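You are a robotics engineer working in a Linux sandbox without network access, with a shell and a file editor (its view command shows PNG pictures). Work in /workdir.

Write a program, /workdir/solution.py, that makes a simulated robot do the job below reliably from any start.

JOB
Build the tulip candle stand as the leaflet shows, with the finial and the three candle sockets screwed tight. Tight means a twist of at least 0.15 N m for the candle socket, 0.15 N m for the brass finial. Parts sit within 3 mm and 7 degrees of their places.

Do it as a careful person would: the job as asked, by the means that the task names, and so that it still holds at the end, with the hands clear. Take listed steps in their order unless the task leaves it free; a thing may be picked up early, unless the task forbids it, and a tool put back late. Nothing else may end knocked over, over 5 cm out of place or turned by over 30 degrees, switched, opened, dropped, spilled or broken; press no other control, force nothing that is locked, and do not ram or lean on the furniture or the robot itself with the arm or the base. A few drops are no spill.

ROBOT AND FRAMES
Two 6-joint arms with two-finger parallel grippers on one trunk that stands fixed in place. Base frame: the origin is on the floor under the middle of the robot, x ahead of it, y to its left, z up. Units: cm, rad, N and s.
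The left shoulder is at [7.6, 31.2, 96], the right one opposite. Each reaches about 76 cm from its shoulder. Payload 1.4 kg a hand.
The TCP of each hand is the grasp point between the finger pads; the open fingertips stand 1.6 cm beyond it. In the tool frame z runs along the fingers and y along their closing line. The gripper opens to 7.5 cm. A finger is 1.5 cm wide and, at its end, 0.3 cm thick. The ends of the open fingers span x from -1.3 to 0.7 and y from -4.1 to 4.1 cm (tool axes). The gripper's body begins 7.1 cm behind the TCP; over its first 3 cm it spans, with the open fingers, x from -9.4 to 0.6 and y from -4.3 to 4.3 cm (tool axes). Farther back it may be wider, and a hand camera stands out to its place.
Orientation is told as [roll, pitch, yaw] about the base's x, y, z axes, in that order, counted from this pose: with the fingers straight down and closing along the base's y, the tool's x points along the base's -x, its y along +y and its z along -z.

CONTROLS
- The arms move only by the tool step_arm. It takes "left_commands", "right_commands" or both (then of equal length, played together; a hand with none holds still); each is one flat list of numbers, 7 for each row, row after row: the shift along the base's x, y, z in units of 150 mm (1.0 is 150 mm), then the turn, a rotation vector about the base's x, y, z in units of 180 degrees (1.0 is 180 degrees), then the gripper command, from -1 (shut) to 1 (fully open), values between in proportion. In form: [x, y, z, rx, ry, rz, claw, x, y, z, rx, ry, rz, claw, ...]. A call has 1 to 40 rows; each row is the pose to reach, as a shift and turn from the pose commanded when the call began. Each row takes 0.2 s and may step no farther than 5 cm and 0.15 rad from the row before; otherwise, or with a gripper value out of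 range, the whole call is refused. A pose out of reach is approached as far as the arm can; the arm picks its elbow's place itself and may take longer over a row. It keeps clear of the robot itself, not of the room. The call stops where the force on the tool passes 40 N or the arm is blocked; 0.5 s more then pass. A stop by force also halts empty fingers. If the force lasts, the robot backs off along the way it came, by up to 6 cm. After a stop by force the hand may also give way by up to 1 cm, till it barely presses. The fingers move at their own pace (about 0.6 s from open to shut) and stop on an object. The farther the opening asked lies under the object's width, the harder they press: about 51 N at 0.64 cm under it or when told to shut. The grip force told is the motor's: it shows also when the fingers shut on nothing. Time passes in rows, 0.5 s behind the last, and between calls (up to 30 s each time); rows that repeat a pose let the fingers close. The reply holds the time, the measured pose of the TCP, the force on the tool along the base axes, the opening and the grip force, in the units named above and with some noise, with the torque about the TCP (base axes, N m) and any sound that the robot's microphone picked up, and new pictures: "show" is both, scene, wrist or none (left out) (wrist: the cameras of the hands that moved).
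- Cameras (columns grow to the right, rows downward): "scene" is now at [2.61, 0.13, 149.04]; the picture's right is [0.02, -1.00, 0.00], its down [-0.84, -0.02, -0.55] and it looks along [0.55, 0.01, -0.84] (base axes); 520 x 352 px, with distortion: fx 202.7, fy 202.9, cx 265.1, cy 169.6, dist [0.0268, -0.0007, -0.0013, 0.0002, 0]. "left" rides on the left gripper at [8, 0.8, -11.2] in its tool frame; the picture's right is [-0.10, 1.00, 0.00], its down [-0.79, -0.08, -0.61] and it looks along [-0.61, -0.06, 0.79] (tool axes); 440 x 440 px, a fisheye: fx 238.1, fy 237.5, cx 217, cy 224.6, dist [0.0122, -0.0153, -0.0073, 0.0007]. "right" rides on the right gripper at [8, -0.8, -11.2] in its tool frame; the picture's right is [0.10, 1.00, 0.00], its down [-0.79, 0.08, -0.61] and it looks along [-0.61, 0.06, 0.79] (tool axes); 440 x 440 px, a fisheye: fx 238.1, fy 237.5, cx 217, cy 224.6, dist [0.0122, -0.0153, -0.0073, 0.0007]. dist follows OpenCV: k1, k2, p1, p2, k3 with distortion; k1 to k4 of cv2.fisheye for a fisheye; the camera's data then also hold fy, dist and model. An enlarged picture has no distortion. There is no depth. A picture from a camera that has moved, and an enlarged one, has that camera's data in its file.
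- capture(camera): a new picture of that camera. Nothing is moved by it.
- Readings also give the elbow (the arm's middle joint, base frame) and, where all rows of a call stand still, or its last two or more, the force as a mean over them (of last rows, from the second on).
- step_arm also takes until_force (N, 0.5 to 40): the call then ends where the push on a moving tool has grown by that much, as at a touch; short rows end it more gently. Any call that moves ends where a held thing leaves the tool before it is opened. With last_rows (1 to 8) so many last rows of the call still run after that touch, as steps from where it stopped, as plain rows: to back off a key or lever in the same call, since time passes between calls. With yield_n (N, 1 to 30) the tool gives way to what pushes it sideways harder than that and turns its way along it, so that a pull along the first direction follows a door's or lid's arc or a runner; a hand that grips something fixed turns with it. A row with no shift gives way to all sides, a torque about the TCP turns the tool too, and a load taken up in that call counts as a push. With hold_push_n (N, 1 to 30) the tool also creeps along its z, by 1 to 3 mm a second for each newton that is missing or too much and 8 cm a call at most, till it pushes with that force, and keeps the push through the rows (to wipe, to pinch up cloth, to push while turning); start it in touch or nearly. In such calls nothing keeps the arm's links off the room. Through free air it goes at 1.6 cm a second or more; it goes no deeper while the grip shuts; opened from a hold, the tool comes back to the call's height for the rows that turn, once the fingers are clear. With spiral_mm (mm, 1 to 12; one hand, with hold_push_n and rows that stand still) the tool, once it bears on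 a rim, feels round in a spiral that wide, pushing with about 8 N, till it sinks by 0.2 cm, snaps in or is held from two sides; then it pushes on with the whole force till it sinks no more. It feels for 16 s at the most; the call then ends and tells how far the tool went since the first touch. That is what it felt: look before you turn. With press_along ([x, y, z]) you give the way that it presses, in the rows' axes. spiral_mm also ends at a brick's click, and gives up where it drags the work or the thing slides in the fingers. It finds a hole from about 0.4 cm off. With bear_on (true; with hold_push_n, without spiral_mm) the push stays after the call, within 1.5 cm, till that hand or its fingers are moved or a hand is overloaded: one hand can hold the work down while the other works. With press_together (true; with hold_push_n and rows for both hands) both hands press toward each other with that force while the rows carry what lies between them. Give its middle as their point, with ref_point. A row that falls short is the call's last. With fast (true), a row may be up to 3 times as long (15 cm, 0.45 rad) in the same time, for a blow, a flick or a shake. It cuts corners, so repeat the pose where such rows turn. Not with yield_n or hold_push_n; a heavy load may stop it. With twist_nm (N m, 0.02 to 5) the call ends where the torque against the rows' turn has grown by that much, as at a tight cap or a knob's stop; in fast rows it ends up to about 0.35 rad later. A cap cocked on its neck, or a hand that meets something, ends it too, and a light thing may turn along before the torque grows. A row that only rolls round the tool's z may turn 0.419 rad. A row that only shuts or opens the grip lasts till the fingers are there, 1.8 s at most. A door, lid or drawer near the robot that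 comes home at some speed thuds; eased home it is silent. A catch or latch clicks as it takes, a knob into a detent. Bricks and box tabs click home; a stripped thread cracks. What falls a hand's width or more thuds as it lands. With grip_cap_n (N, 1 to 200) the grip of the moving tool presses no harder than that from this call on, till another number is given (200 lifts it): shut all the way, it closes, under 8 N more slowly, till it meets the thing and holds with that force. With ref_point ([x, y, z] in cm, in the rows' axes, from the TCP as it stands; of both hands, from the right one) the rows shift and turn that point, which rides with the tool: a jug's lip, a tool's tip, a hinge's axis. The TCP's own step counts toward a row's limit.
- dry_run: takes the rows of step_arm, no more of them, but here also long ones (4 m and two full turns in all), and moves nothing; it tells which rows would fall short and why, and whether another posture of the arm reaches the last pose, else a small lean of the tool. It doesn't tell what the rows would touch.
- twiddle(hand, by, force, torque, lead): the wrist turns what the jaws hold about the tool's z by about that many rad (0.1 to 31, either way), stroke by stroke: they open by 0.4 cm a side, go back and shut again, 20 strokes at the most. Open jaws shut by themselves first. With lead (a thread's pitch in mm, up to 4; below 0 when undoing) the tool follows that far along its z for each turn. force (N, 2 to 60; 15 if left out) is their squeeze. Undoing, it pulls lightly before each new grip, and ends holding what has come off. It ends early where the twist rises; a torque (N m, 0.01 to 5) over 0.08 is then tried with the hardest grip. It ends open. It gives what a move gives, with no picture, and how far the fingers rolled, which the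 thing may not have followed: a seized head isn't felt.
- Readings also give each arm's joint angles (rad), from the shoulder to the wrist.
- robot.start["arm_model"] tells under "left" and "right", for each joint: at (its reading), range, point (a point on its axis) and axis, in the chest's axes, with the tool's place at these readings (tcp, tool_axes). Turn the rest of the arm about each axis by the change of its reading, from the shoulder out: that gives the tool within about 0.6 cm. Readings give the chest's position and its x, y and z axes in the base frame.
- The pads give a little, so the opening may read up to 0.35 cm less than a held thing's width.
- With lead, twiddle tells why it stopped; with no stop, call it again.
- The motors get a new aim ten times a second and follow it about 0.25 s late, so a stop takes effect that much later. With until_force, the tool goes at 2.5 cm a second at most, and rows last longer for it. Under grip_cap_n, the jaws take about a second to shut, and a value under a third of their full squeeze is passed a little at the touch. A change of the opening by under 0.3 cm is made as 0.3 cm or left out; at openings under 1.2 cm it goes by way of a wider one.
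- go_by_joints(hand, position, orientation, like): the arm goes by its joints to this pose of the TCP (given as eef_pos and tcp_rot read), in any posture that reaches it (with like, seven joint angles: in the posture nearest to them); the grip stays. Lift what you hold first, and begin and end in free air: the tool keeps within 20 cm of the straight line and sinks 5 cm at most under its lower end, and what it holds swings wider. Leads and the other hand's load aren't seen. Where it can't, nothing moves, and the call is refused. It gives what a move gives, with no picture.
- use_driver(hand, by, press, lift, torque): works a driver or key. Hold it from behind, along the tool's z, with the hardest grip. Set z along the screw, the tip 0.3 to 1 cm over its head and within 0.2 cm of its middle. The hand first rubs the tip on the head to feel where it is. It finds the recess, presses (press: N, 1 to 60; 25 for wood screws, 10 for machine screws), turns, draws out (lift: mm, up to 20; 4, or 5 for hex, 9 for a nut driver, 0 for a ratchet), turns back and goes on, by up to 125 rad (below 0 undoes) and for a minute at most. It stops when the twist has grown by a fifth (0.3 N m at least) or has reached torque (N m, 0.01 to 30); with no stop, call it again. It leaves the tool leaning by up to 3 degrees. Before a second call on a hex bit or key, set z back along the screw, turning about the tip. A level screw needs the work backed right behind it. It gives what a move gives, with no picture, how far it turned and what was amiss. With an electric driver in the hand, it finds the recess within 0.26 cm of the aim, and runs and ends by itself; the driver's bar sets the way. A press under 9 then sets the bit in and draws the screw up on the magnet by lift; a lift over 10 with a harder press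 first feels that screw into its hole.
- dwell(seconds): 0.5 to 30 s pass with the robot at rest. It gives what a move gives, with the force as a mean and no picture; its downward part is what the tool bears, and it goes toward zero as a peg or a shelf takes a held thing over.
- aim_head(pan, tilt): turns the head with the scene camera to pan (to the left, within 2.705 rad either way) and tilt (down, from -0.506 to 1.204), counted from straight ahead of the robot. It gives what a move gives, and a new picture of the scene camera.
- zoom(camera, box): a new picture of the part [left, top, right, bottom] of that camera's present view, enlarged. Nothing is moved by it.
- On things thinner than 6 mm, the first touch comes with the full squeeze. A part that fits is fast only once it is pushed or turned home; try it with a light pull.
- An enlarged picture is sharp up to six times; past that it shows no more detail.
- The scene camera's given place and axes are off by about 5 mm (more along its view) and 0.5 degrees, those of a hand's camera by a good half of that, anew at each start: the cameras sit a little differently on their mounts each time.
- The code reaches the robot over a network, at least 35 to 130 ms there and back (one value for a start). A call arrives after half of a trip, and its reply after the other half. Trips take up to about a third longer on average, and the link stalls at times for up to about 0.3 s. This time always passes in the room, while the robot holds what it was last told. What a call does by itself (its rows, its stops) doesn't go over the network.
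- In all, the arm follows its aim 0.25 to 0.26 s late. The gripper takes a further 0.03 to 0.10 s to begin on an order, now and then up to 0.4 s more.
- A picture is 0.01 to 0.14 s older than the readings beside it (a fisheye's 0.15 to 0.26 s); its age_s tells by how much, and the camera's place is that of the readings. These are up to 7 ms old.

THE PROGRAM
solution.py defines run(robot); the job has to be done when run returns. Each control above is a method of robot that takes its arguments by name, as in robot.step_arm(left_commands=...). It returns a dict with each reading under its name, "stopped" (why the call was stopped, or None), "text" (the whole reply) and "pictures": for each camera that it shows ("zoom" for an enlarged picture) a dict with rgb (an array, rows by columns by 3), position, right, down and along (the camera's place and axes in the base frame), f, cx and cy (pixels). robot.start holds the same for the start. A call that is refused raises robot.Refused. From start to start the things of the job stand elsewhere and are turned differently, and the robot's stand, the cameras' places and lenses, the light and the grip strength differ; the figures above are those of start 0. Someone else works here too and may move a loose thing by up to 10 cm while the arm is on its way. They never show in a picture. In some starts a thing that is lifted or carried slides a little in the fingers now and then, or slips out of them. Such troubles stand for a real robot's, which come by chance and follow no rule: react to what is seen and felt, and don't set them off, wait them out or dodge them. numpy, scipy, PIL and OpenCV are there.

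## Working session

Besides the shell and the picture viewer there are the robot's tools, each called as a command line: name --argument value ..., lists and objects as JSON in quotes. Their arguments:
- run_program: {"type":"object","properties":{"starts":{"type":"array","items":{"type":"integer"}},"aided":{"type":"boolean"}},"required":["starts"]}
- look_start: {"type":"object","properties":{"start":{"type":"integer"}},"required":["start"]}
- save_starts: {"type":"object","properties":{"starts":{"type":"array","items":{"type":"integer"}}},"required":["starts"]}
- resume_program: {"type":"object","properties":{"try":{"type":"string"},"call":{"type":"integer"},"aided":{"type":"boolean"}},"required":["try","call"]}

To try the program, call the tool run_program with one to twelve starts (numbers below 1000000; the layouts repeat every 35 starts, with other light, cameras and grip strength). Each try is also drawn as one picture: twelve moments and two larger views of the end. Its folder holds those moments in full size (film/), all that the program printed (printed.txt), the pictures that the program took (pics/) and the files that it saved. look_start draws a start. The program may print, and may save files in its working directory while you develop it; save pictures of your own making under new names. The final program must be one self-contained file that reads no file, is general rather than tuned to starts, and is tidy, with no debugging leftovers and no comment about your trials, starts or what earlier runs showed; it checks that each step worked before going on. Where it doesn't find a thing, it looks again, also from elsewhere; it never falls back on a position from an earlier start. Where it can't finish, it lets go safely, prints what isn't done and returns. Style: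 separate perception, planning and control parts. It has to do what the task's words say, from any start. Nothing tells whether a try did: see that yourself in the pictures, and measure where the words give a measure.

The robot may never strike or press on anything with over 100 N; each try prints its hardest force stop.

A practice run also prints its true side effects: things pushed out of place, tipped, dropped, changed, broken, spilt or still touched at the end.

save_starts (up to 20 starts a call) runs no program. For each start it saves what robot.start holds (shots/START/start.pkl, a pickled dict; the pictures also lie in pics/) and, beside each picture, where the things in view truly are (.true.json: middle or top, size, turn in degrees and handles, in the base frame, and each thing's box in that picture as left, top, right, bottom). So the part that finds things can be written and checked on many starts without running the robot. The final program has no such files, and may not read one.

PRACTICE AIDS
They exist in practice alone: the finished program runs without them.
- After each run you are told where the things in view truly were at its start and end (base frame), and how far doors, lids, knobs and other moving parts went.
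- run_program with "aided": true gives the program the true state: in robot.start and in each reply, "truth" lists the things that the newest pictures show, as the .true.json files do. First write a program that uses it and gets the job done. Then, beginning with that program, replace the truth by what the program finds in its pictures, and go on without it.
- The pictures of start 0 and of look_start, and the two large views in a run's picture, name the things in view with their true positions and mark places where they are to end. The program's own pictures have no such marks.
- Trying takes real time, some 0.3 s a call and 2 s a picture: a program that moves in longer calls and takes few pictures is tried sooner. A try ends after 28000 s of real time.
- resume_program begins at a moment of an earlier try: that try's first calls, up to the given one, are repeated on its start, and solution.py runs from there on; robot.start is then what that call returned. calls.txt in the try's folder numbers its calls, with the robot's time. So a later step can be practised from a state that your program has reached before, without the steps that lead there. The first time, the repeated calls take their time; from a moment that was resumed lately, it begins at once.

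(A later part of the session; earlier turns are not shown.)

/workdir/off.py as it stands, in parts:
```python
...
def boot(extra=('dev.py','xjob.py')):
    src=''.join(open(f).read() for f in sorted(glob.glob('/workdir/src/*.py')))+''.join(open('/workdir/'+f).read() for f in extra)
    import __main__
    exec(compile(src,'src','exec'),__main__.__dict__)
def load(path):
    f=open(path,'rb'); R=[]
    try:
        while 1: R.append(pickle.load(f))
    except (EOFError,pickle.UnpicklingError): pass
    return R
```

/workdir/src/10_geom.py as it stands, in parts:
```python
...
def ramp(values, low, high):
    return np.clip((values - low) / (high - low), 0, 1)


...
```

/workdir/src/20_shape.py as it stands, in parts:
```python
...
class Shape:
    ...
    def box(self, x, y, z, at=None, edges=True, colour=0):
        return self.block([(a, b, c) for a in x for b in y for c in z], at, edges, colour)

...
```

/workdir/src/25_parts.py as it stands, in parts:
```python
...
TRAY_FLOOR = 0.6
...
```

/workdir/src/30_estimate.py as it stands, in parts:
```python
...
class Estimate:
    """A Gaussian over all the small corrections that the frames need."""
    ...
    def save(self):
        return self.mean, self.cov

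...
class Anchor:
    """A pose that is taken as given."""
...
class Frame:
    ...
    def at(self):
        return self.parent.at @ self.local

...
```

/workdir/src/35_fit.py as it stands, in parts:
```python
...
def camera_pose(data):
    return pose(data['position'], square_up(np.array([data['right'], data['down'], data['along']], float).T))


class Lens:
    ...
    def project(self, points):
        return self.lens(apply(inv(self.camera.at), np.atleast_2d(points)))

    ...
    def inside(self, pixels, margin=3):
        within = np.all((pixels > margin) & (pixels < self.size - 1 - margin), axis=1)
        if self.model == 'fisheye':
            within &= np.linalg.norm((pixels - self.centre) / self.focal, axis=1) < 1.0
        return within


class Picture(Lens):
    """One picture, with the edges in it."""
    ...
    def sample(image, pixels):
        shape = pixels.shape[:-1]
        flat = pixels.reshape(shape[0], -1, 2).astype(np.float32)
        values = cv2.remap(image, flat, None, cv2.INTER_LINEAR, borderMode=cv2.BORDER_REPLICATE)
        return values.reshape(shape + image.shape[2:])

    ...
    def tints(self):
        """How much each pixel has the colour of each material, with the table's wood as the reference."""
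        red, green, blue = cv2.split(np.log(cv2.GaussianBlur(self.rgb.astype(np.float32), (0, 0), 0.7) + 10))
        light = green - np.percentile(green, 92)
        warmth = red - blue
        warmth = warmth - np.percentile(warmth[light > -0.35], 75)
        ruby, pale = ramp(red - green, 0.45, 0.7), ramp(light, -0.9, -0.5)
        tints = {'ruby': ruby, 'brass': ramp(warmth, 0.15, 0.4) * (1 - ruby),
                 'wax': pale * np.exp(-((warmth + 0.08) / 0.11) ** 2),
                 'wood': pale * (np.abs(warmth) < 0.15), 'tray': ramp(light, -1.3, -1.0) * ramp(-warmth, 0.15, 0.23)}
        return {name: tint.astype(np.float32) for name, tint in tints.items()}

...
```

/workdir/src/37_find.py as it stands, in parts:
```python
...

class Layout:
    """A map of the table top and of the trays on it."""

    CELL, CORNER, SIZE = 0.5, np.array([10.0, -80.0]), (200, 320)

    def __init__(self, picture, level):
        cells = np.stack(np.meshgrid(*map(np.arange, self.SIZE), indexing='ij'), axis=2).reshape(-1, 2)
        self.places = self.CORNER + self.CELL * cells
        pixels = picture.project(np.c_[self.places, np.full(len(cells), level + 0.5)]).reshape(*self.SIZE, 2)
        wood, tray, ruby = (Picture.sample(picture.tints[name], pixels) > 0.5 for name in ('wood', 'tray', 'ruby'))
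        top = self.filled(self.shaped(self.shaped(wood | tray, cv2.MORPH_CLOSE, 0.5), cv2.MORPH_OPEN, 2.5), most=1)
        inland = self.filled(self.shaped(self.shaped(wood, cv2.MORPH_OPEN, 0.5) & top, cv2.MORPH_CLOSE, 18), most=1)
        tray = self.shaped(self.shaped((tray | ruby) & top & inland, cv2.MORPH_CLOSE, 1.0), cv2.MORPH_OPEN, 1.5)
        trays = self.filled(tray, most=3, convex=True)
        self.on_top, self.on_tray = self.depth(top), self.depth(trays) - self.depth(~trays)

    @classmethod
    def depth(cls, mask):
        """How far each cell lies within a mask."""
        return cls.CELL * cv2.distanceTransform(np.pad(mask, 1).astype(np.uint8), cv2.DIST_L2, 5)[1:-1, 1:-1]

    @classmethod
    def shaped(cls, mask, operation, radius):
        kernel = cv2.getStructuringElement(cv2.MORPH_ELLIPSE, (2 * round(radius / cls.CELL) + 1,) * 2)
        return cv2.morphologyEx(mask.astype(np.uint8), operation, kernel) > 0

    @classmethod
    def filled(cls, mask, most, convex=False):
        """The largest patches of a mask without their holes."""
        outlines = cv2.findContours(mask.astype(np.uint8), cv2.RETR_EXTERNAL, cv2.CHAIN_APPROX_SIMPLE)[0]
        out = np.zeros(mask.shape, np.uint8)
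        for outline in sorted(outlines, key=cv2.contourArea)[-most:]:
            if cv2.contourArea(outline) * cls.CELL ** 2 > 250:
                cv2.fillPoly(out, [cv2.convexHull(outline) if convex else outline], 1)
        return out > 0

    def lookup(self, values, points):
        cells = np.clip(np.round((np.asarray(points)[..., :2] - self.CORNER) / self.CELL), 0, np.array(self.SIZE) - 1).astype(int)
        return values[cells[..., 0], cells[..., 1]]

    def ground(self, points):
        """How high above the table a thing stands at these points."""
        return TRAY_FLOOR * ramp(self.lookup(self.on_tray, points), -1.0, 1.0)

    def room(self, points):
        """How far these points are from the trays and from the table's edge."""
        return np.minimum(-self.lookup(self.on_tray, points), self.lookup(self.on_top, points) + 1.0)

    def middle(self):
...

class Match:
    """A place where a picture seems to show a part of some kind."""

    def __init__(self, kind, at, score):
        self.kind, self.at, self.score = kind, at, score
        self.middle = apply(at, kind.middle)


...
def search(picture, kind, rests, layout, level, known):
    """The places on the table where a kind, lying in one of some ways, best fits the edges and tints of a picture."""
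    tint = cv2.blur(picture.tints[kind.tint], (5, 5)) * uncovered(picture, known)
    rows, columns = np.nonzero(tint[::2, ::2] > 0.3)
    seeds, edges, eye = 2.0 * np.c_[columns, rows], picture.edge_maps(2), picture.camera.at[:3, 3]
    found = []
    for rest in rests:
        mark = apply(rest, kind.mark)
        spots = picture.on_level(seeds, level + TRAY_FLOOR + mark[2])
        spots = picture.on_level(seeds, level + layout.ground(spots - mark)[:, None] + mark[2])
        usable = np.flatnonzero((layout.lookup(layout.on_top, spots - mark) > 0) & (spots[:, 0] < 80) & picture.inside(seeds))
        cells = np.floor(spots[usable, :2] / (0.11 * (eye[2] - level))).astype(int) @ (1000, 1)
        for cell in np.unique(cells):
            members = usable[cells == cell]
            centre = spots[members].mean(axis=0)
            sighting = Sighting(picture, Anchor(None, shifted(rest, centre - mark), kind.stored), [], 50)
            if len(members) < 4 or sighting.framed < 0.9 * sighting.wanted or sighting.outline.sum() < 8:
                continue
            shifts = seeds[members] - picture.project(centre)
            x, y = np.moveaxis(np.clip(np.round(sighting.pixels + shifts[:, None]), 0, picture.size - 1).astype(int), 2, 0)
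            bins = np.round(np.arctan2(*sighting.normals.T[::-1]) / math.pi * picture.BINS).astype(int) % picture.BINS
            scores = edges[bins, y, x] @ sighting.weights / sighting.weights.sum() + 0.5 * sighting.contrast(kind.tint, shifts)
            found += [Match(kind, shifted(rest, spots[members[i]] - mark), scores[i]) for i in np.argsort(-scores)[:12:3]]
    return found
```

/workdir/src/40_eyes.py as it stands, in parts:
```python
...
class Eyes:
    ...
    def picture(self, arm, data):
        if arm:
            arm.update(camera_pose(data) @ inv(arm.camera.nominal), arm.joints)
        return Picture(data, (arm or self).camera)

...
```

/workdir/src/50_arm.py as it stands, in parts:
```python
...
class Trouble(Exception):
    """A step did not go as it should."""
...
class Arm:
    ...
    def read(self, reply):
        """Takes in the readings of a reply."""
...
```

```bash
cd /workdir; cat dev.py x4.py x5.py off.py a5.py a6.py mk.sh mont.py
```

```text
# ---------------------------------------------------------------- development hooks
import pickle, time, os, traceback, sys
from PIL import Image
np.set_printoptions(precision=2, suppress=True, linewidth=200)
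MM = np.array([10, 10, 10, 1 / DEG, 1 / DEG, 1 / DEG])
REC = []; SHOT = [0]; TAG = ['']
class Recorder:
    def __init__(s, robot):
        s.r = robot; s.start = robot.start; s.Refused = robot.Refused; s.n = 0; s.last = robot.start; s.truth = {}
        s.f = open('rec.pkl', 'wb'); pickle.dump(('start', {}, robot.start), s.f)
    def __getattr__(s, name):
        def call(**kw):
            r = getattr(s.r, name)(**kw); s.n += 1; s.last = r
            pickle.dump((name, kw, r), s.f); s.f.flush()
            if r.get('stopped'): print('   [call %d stopped: %s]' % (s.n, r['stopped']))
            return r
        return call
def overlay(fit, pic, scale=1.0):
    im = cv2.resize(pic.rgb, None, fx=scale, fy=scale, interpolation=cv2.INTER_CUBIC)
    for b in fit.bodies:
        s = fit.sighting(pic, b, 300)
        col = (0, 255, 255) if isinstance(b, Arm) else (255, 0, 255) if isinstance(b.parent, Arm) else (0, 255, 0)
        for u in s.pixels:
            cv2.circle(im, tuple(int(round(16 * x)) for x in (u + 0.5) * scale - 0.5), 14, col, -1, cv2.LINE_AA, 4)
    return im[::-1, ::-1] if pic.camera.at[2, 1] > 0 else im
def name_of(b): return b.side if isinstance(b, Arm) else b.kind.name.split()[-1] if hasattr(b, 'kind') else 'holder'
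_run = Eyes.fit
def report(fit, t0=None):
    SHOT[0] += 1; text = []; now = fit.estimate.save(); cam = fit.pictures[0].camera
    fit.estimate.restore(fit.prior); before = [inv(cam.at) @ b.at for b in fit.bodies]; fit.estimate.restore(now)
    for b, p in zip(fit.bodies, before):
        sups = [(lambda s: '%.2f/%d' % (s.support(), len(s)))(fit.sighting(pic, b)) for pic in fit.pictures]
        if any(not x.endswith('/0') for x in sups):
            text.append('%s %s d%.1f' % (name_of(b), ','.join(sups), 10 * np.linalg.norm((inv(cam.at) @ b.at)[:3, 3] - p[:3, 3])))
    print('  #%d %s: %s' % (SHOT[0], TAG[0], '; '.join(text)))
    ims = [np.ascontiguousarray(overlay(fit, p)) for p in fit.pictures]
    h = max(i.shape[0] for i in ims)
    im = np.hstack([np.pad(i, ((0, h - i.shape[0]), (0, 0), (0, 0))) for i in ims])
    cv2.putText(im, '%d %s' % (SHOT[0], TAG[0]), (4, 18), 0, 0.6, (255, 255, 0), 2)
    Image.fromarray(im).save('f%03d.jpg' % SHOT[0], quality=88)
    return fit
Eyes.fit = lambda *a, **k: report(_run(*a, **k))
_retry = Fit.retry
def retry_logged(fit, *a, **k):
    TAG[0] += ' retry'; return report(_retry(fit, *a, **k))
Fit.retry = retry_logged
def things(reply):
    t = reply.get('truth', [])
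    return t
def truth_parts(robot, eyes):
    T = things(robot.start); out = {}
    def add(kind, xy, z, yaw):
        p = Part(kind, eyes.table, upright((xy[0], xy[1], z), yaw), spread(0.3, 0.2, 0.03, 1.5)); eyes.parts.append(p); out.setdefault(kind, []).append(p); return p
    for t in sorted(T, key=lambda t: t['centre'][0]):
        n, c, yaw = t['name'], np.array(t['centre']), t['yaw'] * DEG
        if 'foot' in n: add(FOOT, c, 0, yaw + math.pi / 2)
        elif 'branch' in n: add(BRANCH, c - 3.46 * heading(yaw), 0.6, yaw)
        else:
            kind = {'pan': PAN, 'candle': CANDLE, 'glass': GLASS, 'disc': DISC, 'socket': SOCKET, 'finial': FINIAL}.get(n.split()[-1])
            if kind: add(kind, c, 0.6, 0)
    if FINIAL not in out:
        c = out[CANDLE]; add(FINIAL, out[DISC][0].at[:3, 3] - (c[1].at[:3, 3] - c[0].at[:3, 3]), 0.6, 0)
    if len(out[SOCKET]) == 2: add(SOCKET, 2 * out[SOCKET][1].at[:3, 3] - out[SOCKET][0].at[:3, 3], 0.6, 0)
    return out
class _P(pickle.Pickler):
    def persistent_id(s, o):
        if isinstance(o, Recorder): return 'robot'
        if isinstance(o, (type, Kind, Shape)):
            for k, v in globals().items():
                if v is o and k not in ('o',): return 'g:' + k if not (isinstance(o, type) and o.__module__ != __name__) else None
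            if isinstance(o, Shape):
                for k, v in globals().items():
                    if isinstance(v, Kind) and v.shape is o: return 's:' + k
        return None
def checkpoint(job, name):
    with open('ck_%s.pkl' % name, 'wb') as f: _P(f).dump((job, SHOT[0], job.robot.n, job.robot.last['clock'] if 'clock' in job.robot.last else 0))
    print('== checkpoint %s at call %d' % (name, job.robot.n))
def restore(robot, path):
    class U(pickle.Unpickler):
        def persistent_load(s, p):
            return robot if p == 'robot' else globals()[p[2:]] if p[0] == 'g' else globals()[p[2:]].shape
    job, SHOT[0], robot.n, _ = U(open(path, 'rb')).load()
    return job
def truth_of(robot, name, r=None):
    r = r or robot.capture(camera='scene'); print('  truth', [(t['centre'], t['yaw'], t['tilt']) for t in things(r) if name in t['name']])
def run(robot):
    job = begin(robot); L, R = job.arms; P = job.P; foot = job.foot
    stage(job, 'calib', lambda: (job.calibrate(L), job.rest(L), job.calibrate(R)))
    stage(job, 'foot', lambda: (job.bring_near(), job.rest(R)))
    stage(job, 'branches', job.branches)
    def disc():
        seat = Seat(foot, pose(13.6 * Z), 2.2)
        job.fit_part(L, P[DISC][0], seat, (30, 35, 25, 40)); job.release(L, seat); truth_of(job.robot, 'disc')
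    stage(job, 'disc', disc)
    fin = P[FINIAL][0]; seat = Seat(foot, pose(14.7 * Z), 1.1); robot = job.robot
    def bring():
        _, tilt, here, there = job.plan.choose_hold(L, fin, seat, np.array((30, 25, 35, 40)) * DEG)
        job.pick(L, fin, here, tilt); job.rest(R)
        job.first = job.plan.choose_stroke(L, fin, seat.at, [tilt]); say('first', np.array(job.first) / DEG)
        job.line_up(L, seat, job.first[1])
    stage(job, 'finial', bring)
    L.move(shifted(L.at, (seat.entry - 0.3 - seat.miss(fin)[2]) * Z), 0.15, L.bearing_force); say('at', seat.miss(fin) * MM)
    L.follow([L.joints] * 3, -2.0 * Z); say('pressed', seat.miss(fin) * MM, L.force)
    job.inspect(L, fin, seat, 4.5, 'on'); truth_of(robot, 'finial', robot.last)
    job.rest(R)
    axis = seat.at[:3, 3]; tilt, first, last = job.first
    job.stroke(L, fin, axis, tilt, first, last); say('miss', seat.miss(fin) * MM)
    job.watchers = [L]; job.inspect(L, fin, seat, 4.5, 'turned'); truth_of(robot, 'finial', robot.last)
    L.follow([L.joints] * 2, 0 * Z); fin.attach(foot, spread(0.05, 1)); L.held = None; job.stand.append(fin)
    tilt, first, last = job.plan.choose_stroke(L, fin, seat.at, np.array([0, 5, 10, 15, 20, 25, 30]) * DEG); say('then', tilt / DEG, first / DEG, last / DEG)
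    squeeze = 10; tight = 0
    for n in range(30):
        L.grip(FINIAL.opening)
        at = upright(np.r_[seat.at[:2, 3], fin.at[2, 3]])
        now = azimuth_of(L.at[:3, 1]) - math.pi / 2; now = first + wrap(now - first + 2) - 2; t0 = math.acos(-L.at[2, 2])
        L.follow(L.track([grasp(FINIAL, at, now + (first - now) * t, t0 + (tilt - t0) * t) for t in eased(math.ceil(12 * abs(first - now)) + 3)]))
        h0 = seat.miss(fin)[2]; fin.loosen(spread(0.02, 0.3, 0.08)); foot.loosen(spread(0.05, 0.01, 0.001, 0.5))
        job.inspect(L, fin, seat, 4.5, 'open'); truth_of(robot, 'finial', robot.last)
        if n > 3 and h0 - seat.miss(fin)[2] < 0.02 and seat.miss(fin)[2] < 0.2: tight += 1
        if tight: squeeze = [10, 10, 15, 20, 30, 40, 200, 200][tight]; tight += tight > 1 and h0 - seat.miss(fin)[2] >= 0.02
        at = upright(np.r_[seat.at[:2, 3], fin.at[2, 3]])
        L.settle(grasp(FINIAL, at, first, tilt), 0 * Z, np.array([1, 1, 0.4, 3, 3, 0.3]), 0.1, 3)
        L.grip(0, squeeze); say('squeeze', squeeze, robot.last['left_finger_force'], L.width)
        job.stroke(L, fin, seat.at[:3, 3], tilt, first, last if not tight else first - 0.5)
        if 'sound' in robot.last['text'] or 'crack' in robot.last['text']: print(robot.last['text'])
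        L.follow([L.joints] * 2, 0 * Z)
        if tight >= 6: break
    L.grip(5); L.move(shifted(L.at, 5 * Z))
    for arm in job.arms: job.rest(arm)
def run(robot):
    robot = Recorder(robot); job = Job(robot)
    for arm in job.arms: arm.park_at(job.rest_pose(arm))
    r = robot.aim_head(pan=0.0, tilt=1.0)
    data = r['pictures']['scene']; lens = Lens(data, Anchor(job.estimate, camera_pose(data)))
    for y in (33, 0, -33):
        c = lens.project(np.array([47.0, y, 76]))[0]
        robot.zoom(camera='scene', box=[int(c[0] - 65), int(c[1] - 48), int(c[0] + 65), int(c[1] + 48)])
    for arm in job.arms:
        arm.park_at(pose((38, 26 * arm.sign, 97), pointing(-0.1 * arm.sign, 15 * DEG)))
        robot.capture(camera=arm.side)
    r = robot.capture(camera='scene')
"offline harness: execs a run's solution (or the present sources) so that checkpoints can be loaded"
import glob,pickle,sys,numpy as np
def boot(extra=('dev.py','xjob.py')):
    src=''.join(open(f).read() for f in sorted(glob.glob('/workdir/src/*.py')))+''.join(open('/workdir/'+f).read() for f in extra)
    import __main__
    exec(compile(src,'src','exec'),__main__.__dict__)
def load(path):
    f=open(path,'rb'); R=[]
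    try:
        while 1: R.append(pickle.load(f))
    except (EOFError,pickle.UnpicklingError): pass
    return R
from off import *; boot()
rows={}
for k in range(10):
    R=load('runs/014_start%d/rec.pkl'%k); est=Estimate()
    for i in (4,5,6,8,10):
        d=list(R[i][2]['pictures'].values())[0]; pic=Lens(d,Anchor(est,camera_pose(d)))
        rgb=cv2.GaussianBlur(d['rgb'].astype(np.float32),(0,0),0.8)+10
        uv=np.dstack([np.log(rgb[...,0]/rgb[...,1]),np.log(rgb[...,1]/rgb[...,2]),np.log(rgb[...,1])])
        cam='scene' if i<7 else 'hand'
        for t in R[i][2]['truth']:
            n=t['name'].split()[-1]; c=np.array(t['centre'])
            pts={'pan':[c+(1.3,0,-.3),c+(0,1.3,-.3),c+(0,-1.3,-.3)],'disc':[c+(1.3,0,.5),c+(0,1.3,.5)],'glass':[c,c+(0,0,2)],'candle':[c+(0,0,1)],'socket':[c+(-1.3,0,-.3)],'finial':[c+(0,0,-.8)],'foot':[c+(-5,0,-5.5),c+(-3.5,3.5,-5.5),c+(-3.5,-3.5,-5.5)]}.get(n,[])
            extra=[('table',c+(-10,y,-7.9)) for y in (-3,0,3)] if n=='foot' else [('tray',c+(-4.5,y,-3.1)) for y in (-3,3)] if n=='candle' else []
            for n2,p in [(n,p) for p in pts]+extra:
                u=pic.project(p)
                if pic.inside(u)[0]: rows.setdefault((cam,n2),{}).setdefault(k,[]).append(uv[int(u[0,1]+.5),int(u[0,0]+.5)])
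for key in sorted(rows):
    med=np.array([np.median(v,0) for v in rows[key].values()]); al=np.vstack(list(rows[key].values()))
    print(key,'medians: min',med.min(0),'max',med.max(0),' all 10-90%',np.percentile(al,10,0),np.percentile(al,90,0))
from off import *; boot()
import os,time; os.chdir('/workdir/v')
maps=[]
for k in range(10):
    R=load('/workdir/runs/014_start%d/rec.pkl'%k); est=Estimate()
    P=lambda i:(lambda d:Picture(d,Anchor(est,camera_pose(d))))(list(R[i][2]['pictures'].values())[0])
    pic=P(3); lay=Layout(pic,74)
    px=pic.project(np.c_[lay.places,np.full(len(lay.places),74.5)]).reshape(*lay.SIZE,2); im=Picture.sample(pic.rgb,px).copy()
    for m,c in ((lay.on_top>0,(0,255,0)),(lay.on_tray>0,(255,0,0)),(lay.room(lay.places).reshape(lay.SIZE)>8.3,(0,0,255))):
        cv2.drawContours(im,cv2.findContours(m.astype(np.uint8),cv2.RETR_LIST,cv2.CHAIN_APPROX_NONE)[0],-1,c,1)
    maps.append(cv2.resize(im[::-1,::-1],None,fx=1.5,fy=1.5)); print(k,lay.middle())
maps+=maps[:2]
Image.fromarray(np.vstack([np.hstack(maps[i:i+3]) for i in range(0,len(maps),3)])).save('a.png')
#!/bin/bash
# mk.sh extra files... : builds solution.py
cd /workdir; cat src/*.py "$@" > solution.py; python -m pyflakes solution.py 2>/dev/null | head; python -m py_compile solution.py
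import sys
from PIL import Image
# usage: mont.py out cols scale [-r] files...   (-r: turn by 180)
out=sys.argv[1]; cols=int(sys.argv[2]); sc=float(sys.argv[3]); fs=sys.argv[4:]
rot=fs[0]=='-r'
if rot: fs=fs[1:]
ims=[Image.open(f).convert('RGB') for f in fs]
if rot: ims=[i.rotate(180) for i in ims]
ims=[i.resize((int(i.width*sc),int(i.height*sc)),Image.LANCZOS) for i in ims]
w=max(i.width for i in ims); h=max(i.height for i in ims)
rows=(len(ims)+cols-1)//cols
M=Image.new('RGB',(w*cols,h*rows))
for k,i in enumerate(ims): M.paste(i,((k%cols)*w,(k//cols)*h))
M.save(out)
```

View /workdir/start0/pics/000_scene.png

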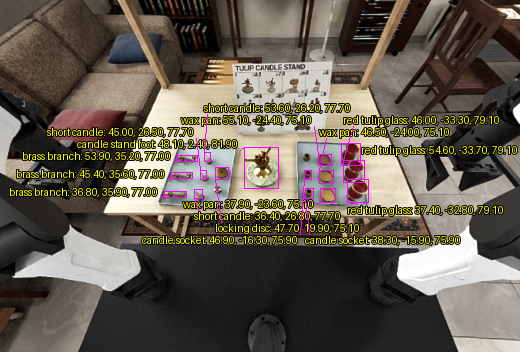

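```bash
cd /workdir; cat > a6.py <<'EOF'
from off import *; boot()
import os,time; os.chdir('/workdir/v')
maps=[]
for k in (0,1,2,5,7,8):
    R=load('/workdir/runs/014_start%d/rec.pkl'%k); est=Estimate()
    P=lambda i:(lambda d:Picture(d,Anchor(est,camera_pose(d))))(list(R[i][2]['pictures'].values())[0])
    pic=P(3); lay=Layout(pic,74)
    px=pic.project(np.c_[lay.places,np.full(len(lay.places),74.5)]).reshape(*lay.SIZE,2); im=Picture.sample(pic.rgb,px).copy()
    t=np.dstack([Picture.sample(pic.tints[n],px) for n in ('wood','brass','tray')]); t=(255*t).astype(np.uint8)
    maps+=[im[::-1,::-1][30:],t[::-1,::-1][30:]]
Image.fromarray(np.vstack([np.hstack(maps[i:i+4]) for i in range(0,len(maps),4)])).save('a.png')
EOF
python a6.py
```

```text
(no output)
```

View /workdir/v/a.png

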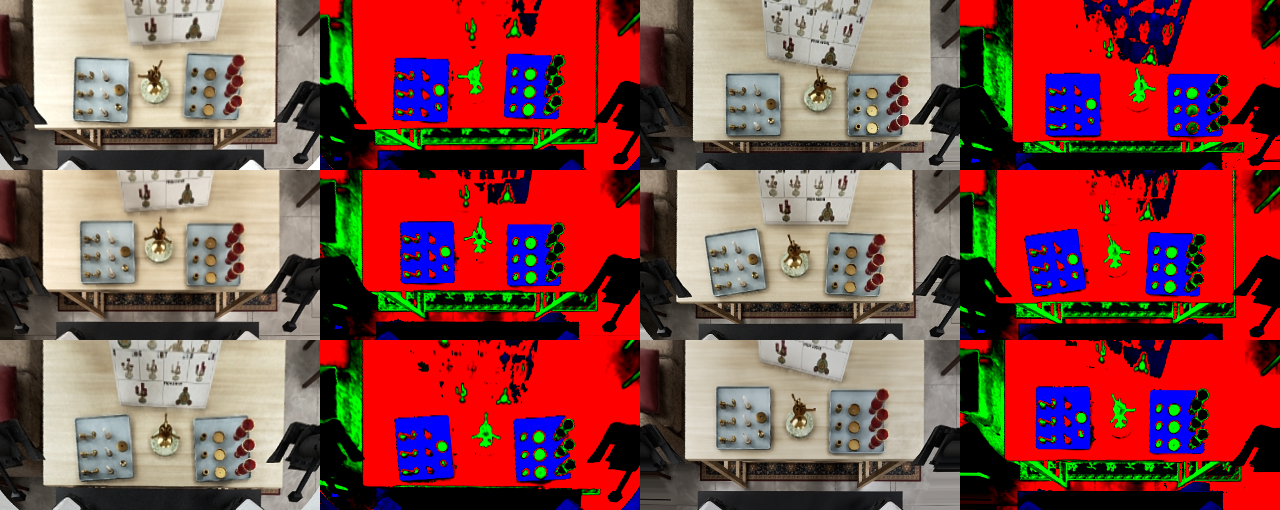

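```bash
cd /workdir; python - <<'EOF'
s=open('src/37_find.py').read()
a=s.index('class Layout:'); b=s.index('class Match:')
new='''class Layout:
    """A map of the trays, and of the stretch of table that they span."""

    CELL, CORNER, SIZE = 0.5, np.array([10.0, -80.0]), (160, 320)

    def __init__(self, picture, level):
        cells = np.stack(np.meshgrid(*map(np.arange, self.SIZE), indexing='ij'), axis=2).reshape(-1, 2)
        pixels = picture.project(np.c_[self.CORNER + self.CELL * cells, np.full(len(cells), level + 1.0)])
        grey = (Picture.sample(picture.tints['tray'], pixels.reshape(*self.SIZE, 2)) > 0.6).astype(np.uint8)
        grey = cv2.morphologyEx(grey, cv2.MORPH_OPEN, np.ones((2, 2), np.uint8))
        patches = cv2.findContours(grey, cv2.RETR_EXTERNAL, cv2.CHAIN_APPROX_SIMPLE)[0]
        boxes = [cv2.minAreaRect(patch) for patch in sorted(patches, key=cv2.contourArea, reverse=True)]
        boxes = [box for box in boxes if 18 < min(box[1]) * self.CELL and max(box[1]) * self.CELL < 42
                 and 28 < self.CORNER[0] + box[0][1] * self.CELL < 70][:2]
        if len(boxes) < 2:
            raise Trouble('the trays are not to be seen')
        corners = np.round([cv2.boxPoints(box) for box in boxes]).astype(np.int32)
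        self.trays = sorted((self.CORNER + self.CELL * np.array(box[0][::-1]) for box in boxes), key=lambda at: -at[1])
        self.on_tray, self.within = self.depth(corners), self.depth([cv2.convexHull(np.vstack(corners))])

    @classmethod
    def depth(cls, polygons):
        """How far each cell lies within some polygons; outside of them it is below zero."""
        mask = cv2.fillPoly(np.zeros(cls.SIZE, np.uint8), list(polygons), 1)
        return cls.CELL * (cv2.distanceTransform(mask, cv2.DIST_L2, 5) - cv2.distanceTransform(1 - mask, cv2.DIST_L2, 5))

    def lookup(self, values, points):
        cells = np.round((np.asarray(points)[..., :2] - self.CORNER) / self.CELL)
        cells = np.clip(cells, 0, np.array(self.SIZE) - 1).astype(int)
        return values[cells[..., 0], cells[..., 1]]

    def ground(self, points):
        """How high above the table a thing stands at these points."""
        return TRAY_FLOOR * ramp(self.lookup(self.on_tray, points), -1.0, 1.0)

    def room(self, points):
        """How far these points are from the trays and from where the table may end."""
        return np.minimum(-self.lookup(self.on_tray, points), self.lookup(self.within, points) + 3.0)


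'''
s=s[:a]+new+s[b:]
s=s.replace("(layout.lookup(layout.on_top, spots - mark) > 0) & (spots[:, 0] < 80) & picture.inside(seeds)","(layout.lookup(layout.within, spots - mark) > -14) & picture.inside(seeds)")
open('src/37_find.py','w').write(s)
s=open('src/35_fit.py').read()
s=s.replace("""                 'wood': pale * (np.abs(warmth) < 0.15), 'tray':""","""                 'tray':""")
open('src/35_fit.py','w').write(s)
EOF
cat > a6.py <<'EOF'
from off import *; boot()
import os,time; os.chdir('/workdir/v')
maps=[]
for k in range(20):
    S=pickle.load(open('/workdir/shots/%d/start.pkl'%k,'rb')); est=Estimate()
    d=S['pictures']['scene'] if k>9 else list(load('/workdir/runs/014_start%d/rec.pkl'%k)[3][2]['pictures'].values())[0]
    pic=Picture(d,Anchor(est,camera_pose(d)))
    try: lay=Layout(pic,74)
    except Trouble as e: print(k,e); continue
    places=lay.CORNER+lay.CELL*np.stack(np.meshgrid(*map(np.arange, lay.SIZE), indexing='ij'), axis=2).reshape(-1, 2)
    px=pic.project(np.c_[places,np.full(len(places),75)]).reshape(*lay.SIZE,2); im=Picture.sample(pic.rgb,px).copy()
    for m,c in ((lay.on_tray>0,(255,0,0)),(lay.room(places).reshape(lay.SIZE)>8.3,(0,0,255))):
        cv2.drawContours(im,cv2.findContours(m.astype(np.uint8),cv2.RETR_LIST,cv2.CHAIN_APPROX_NONE)[0],-1,c,1)
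    maps.append(im[::-1,::-1][20:]); print(k,lay.trays)
maps+=maps[:(-len(maps))%4]
Image.fromarray(np.vstack([np.hstack(maps[i:i+4]) for i in range(0,len(maps),4)])).save('a.png')
EOF
ls shots | head -3; python a6.py
```

```text
0
1
10
0 [array([49.99, 29.52]), array([ 51.75, -25.25])]
1 [array([42.75, 23.5 ]), array([ 42.25, -37.  ])]
2 [array([53.5 , 26.25]), array([ 52.5, -26.5])]
3 [array([49.7 , 34.59]), array([ 50.75, -23.  ])]
4 [array([50.  , 34.75]), array([ 48.95, -26.52])]
5 [array([48.6 , 32.37]), array([ 47.75, -26.  ])]
6 [array([53.91, 42.03]), array([ 52.82, -17.2 ])]
7 [array([41.02, 27.94]), array([ 40.62, -30.52])]
8 [array([55.75, 28.25]), array([ 54.  , -28.25])]
9 [array([50.  , 31.75]), array([ 49.93, -29.17])]
10 [array([53.5, 39.5]), array([ 52.5, -24. ])]
11 the trays are not to be seen
12 [array([49.19, 34.7 ]), array([ 49.53, -27.37])]
13 [array([69.5 , 67.25]), array([ 52.67, -15.74])]
14 [array([50.15, 31.09]), array([ 48.75, -29.5 ])]
15 [array([49.62, 35.84]), array([ 49.25, -21.5 ])]
16 [array([44.33, 33.08]), array([ 50.45, -27.46])]
17 the trays are not to be seen
18 [array([44.95, 29.63]), array([ 45.58, -31.66])]
19 [array([46.08, 24.86]), array([ 45., -34.])]
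```

View /workdir/v/a.png

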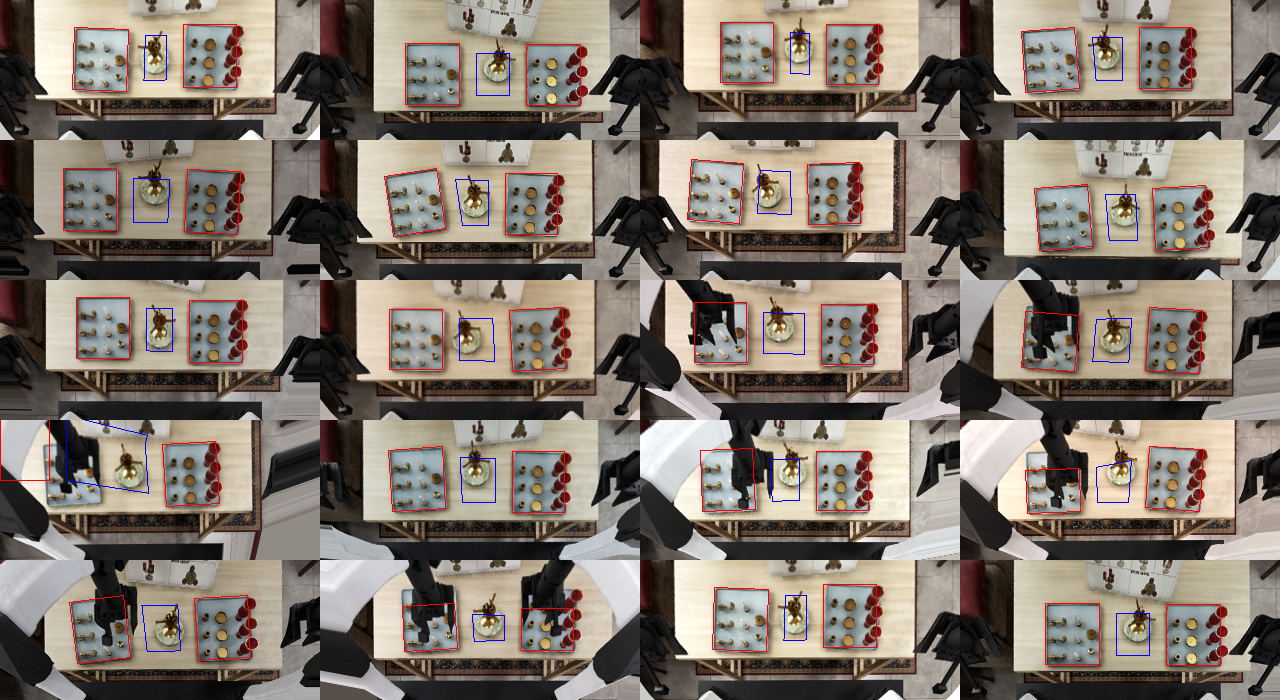

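```bash
cd /workdir; df -h . | tail -1; du -sh runs; grep -n "truth\|stroke\|pressed\|at \[" runs/013_start0/printed.txt | sed -n '/finial\|stroke/,$p' | tail -62 | head -22 | cut -c1-220; python - <<'EOF'
import pickle,numpy as np
for k in range(20):
    S=pickle.load(open('/workdir/shots/%d/start.pkl'%k,'rb'))
    print(k,S['left_eef_pos'],S['left_tcp_rot'],S['right_eef_pos'],S['right_tcp_rot'],S['head pan, tilt'])
EOF
```

```text
/dev/vda        252G  2.4G   79G   3% /
944M	runs
146:   stroke [-1.9  -1.03 -1.68  0.38  0.48 -0.03] strain [-7.22  5.63 -4.21 -1.52 -1.68  0.9 ] T [-0.1  -0.12  0.05] f [-3.1  1.5 -1. ] w 2.66
150:  truth []
154:  truth []
157:   stroke [-1.34 -1.58  0.09 -0.37  0.1   0.49] strain [ 1.9  -1.09 -0.56  0.36  0.43 -0.09] T [-0.02 -0.04 -0.01] f [ 1.1 -1.5  0.5] w 2.62
160:  truth []
163:   stroke [-1.3  -0.29  0.33  0.22  0.53  0.52] strain [-14.54  16.51  -9.58  -3.99  -3.79  -0.33] T [-0.12 -0.12  0.07] f [ 1.4 -0.8  0.8] w 2.62
166:  truth []
169:   stroke [-1.49 -0.66  0.49 -0.37  0.48  0.43] strain [-1.53  1.74 -2.46 -0.36 -0.48 -0.09] T [0.14 0.02 0.06] f [ 2.7 -2.9  2.5] w 2.62
172:  truth []
175:   stroke [-0.93 -0.32  0.84 -0.12  0.06  0.79] strain [-0.73  1.6  -2.22 -0.35 -0.24 -0.17] T [0.12 0.13 0.04] f [ 3.5 -3.1  1.7] w 2.62
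178:  truth []
181:   stroke [-1.28 -0.2   0.57 -0.2   0.04  0.68] strain [ 4.5  -4.13  0.66  1.06  1.1  -0.08] T [-0.1  -0.05  0.04] f [ 2.4 -1.3  0.4] w 2.62
184:  truth []
187:   stroke [-0.99 -1.7   1.19 -0.39  0.27  0.41] strain [-5.69  6.75 -4.9  -1.57 -1.53 -0.16] T [0.09 0.05 0.06] f [ 2.7 -4.   2.2] w 2.62
190:  truth []
193:   stroke [-1.02 -0.37  0.57 -0.05  0.44  0.16] strain [-7.4   8.13 -5.55 -1.97 -1.97 -0.14] T [0.13 0.08 0.06] f [ 3.2 -2.7  2.1] w 2.62
196:  truth []
199:   stroke [-1.02 -0.59  0.23 -0.34  0.24  0.64] strain [ 1.08 -0.84 -0.95  0.27  0.22 -0.1 ] T [0.11 0.06 0.06] f [ 2.9 -2.5  2.1] w 2.62
202:  truth []
205:   stroke [-0.41 -0.52  0.39 -0.19  0.25  0.71] strain [-4.95  5.72 -4.16 -1.35 -1.31 -0.19] T [-0.12 -0.1   0.05] f [ 1.4 -1.6  0.9] w 2.62
208:  truth []
211:   stroke [-1.19 -0.26 -0.23  0.24  0.47  0.55] strain [-11.87  13.64  -7.66  -3.31  -3.1   -0.3 ] T [-0.12 -0.16  0.05] f [0.5 0.5 1.5] w 2.62
0 [25.05, 48.01, 100.37] [0.007, -0.005, 0.003] [27.66, -44.6, 102.48] [-0.016, -0.004, -0.005] [0.019, 0.991]
1 [26.88, 5.56, 97.84] [-0.002, -0.011, -0.005] [29.13, -16.25, 97.74] [0.012, 0.0, 0.002] [-0.248, 1.063]
2 [25.99, 46.89, 100.99] [0.012, 0.004, 0.003] [26.63, -45.89, 100.6] [-0.009, 0.009, -0.002] [-0.072, 0.808]
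3 [23.92, 48.98, 97.62] [0.007, -0.007, 0.002] [28.44, -43.17, 97.48] [-0.012, 0.0, -0.007] [-0.021, 1.084]
4 [30.02, 14.32, 97.79] [-0.007, 0.005, -0.004] [27.9, -44.16, 101.24] [-0.012, -0.004, -0.004] [0.044, 0.99]
5 [30.03, 14.36, 100.81] [-0.012, -0.002, -0.005] [27.98, -44.51, 97.54] [-0.012, 0.0, -0.005] [0.136, 0.876]
6 [20.49, 51.46, 101.81] [0.011, -0.004, 0.005] [30.15, -39.74, 97.44] [-0.01, 0.007, -0.005] [0.318, 0.85]
7 [29.43, 15.65, 97.76] [-0.007, 0.002, -0.004] [26.17, -46.18, 97.59] [-0.007, 0.011, -0.005] [-0.183, 1.121]
8 [25.44, 47.01, 102.23] [0.014, 0.0, 0.009] [27.23, -45.63, 100.67] [-0.012, 0.0, -0.005] [-0.038, 1.052]
9 [29.89, 14.98, 97.74] [-0.001, -0.002, -0.003] [28.01, -43.96, 97.54] [-0.007, 0.007, -0.005] [0.054, 1.011]
10 [35.23, 25.75, 97.81] [-0.012, -0.01, -0.002] [28.76, -42.18, 97.4] [-0.01, 0.01, 0.0] [0.038, 0.974]
11 [31.18, 12.03, 97.83] [-0.007, -0.006, -0.005] [29.79, -14.85, 99.77] [0.007, 0.002, 0.002] [-0.096, 1.03]
12 [28.91, 16.6, 102.7] [-0.009, 0.0, -0.004] [27.65, -44.2, 97.56] [-0.012, 0.002, -0.005] [0.098, 1.012]
13 [34.64, 25.72, 97.72] [0.009, -0.003, -0.002] [29.9, -39.79, 97.57] [-0.014, 0.01, -0.005] [0.321, 0.918]
14 [25.82, 47.19, 97.67] [0.01, -0.002, 0.003] [26.83, -45.61, 97.62] [-0.011, 0.009, -0.003] [-0.082, 1.112]
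15 [29.88, 14.59, 97.75] [-0.01, 0.002, -0.005] [28.58, -43.24, 101.92] [-0.014, -0.003, -0.004] [0.159, 1.014]
16 [29.12, 16.25, 97.81] [-0.012, 0.0, -0.002] [27.77, -44.51, 97.46] [-0.004, 0.0, -0.009] [0.072, 0.979]
17 [30.84, 12.96, 97.77] [-0.003, -0.005, -0.005] [30.99, -12.21, 97.77] [0.009, 0.0, 0.002] [0.066, 0.972]
18 [30.58, 13.04, 97.82] [-0.009, 0.0, -0.005] [26.23, -46.84, 97.52] [-0.016, 0.0, -0.006] [-0.014, 1.045]
19 [30.59, 13.13, 97.81] [-0.013, -0.002, -0.005] [33.63, -20.08, 97.76] [-0.004, 0.019, 0.0] [-0.162, 1.014]
```

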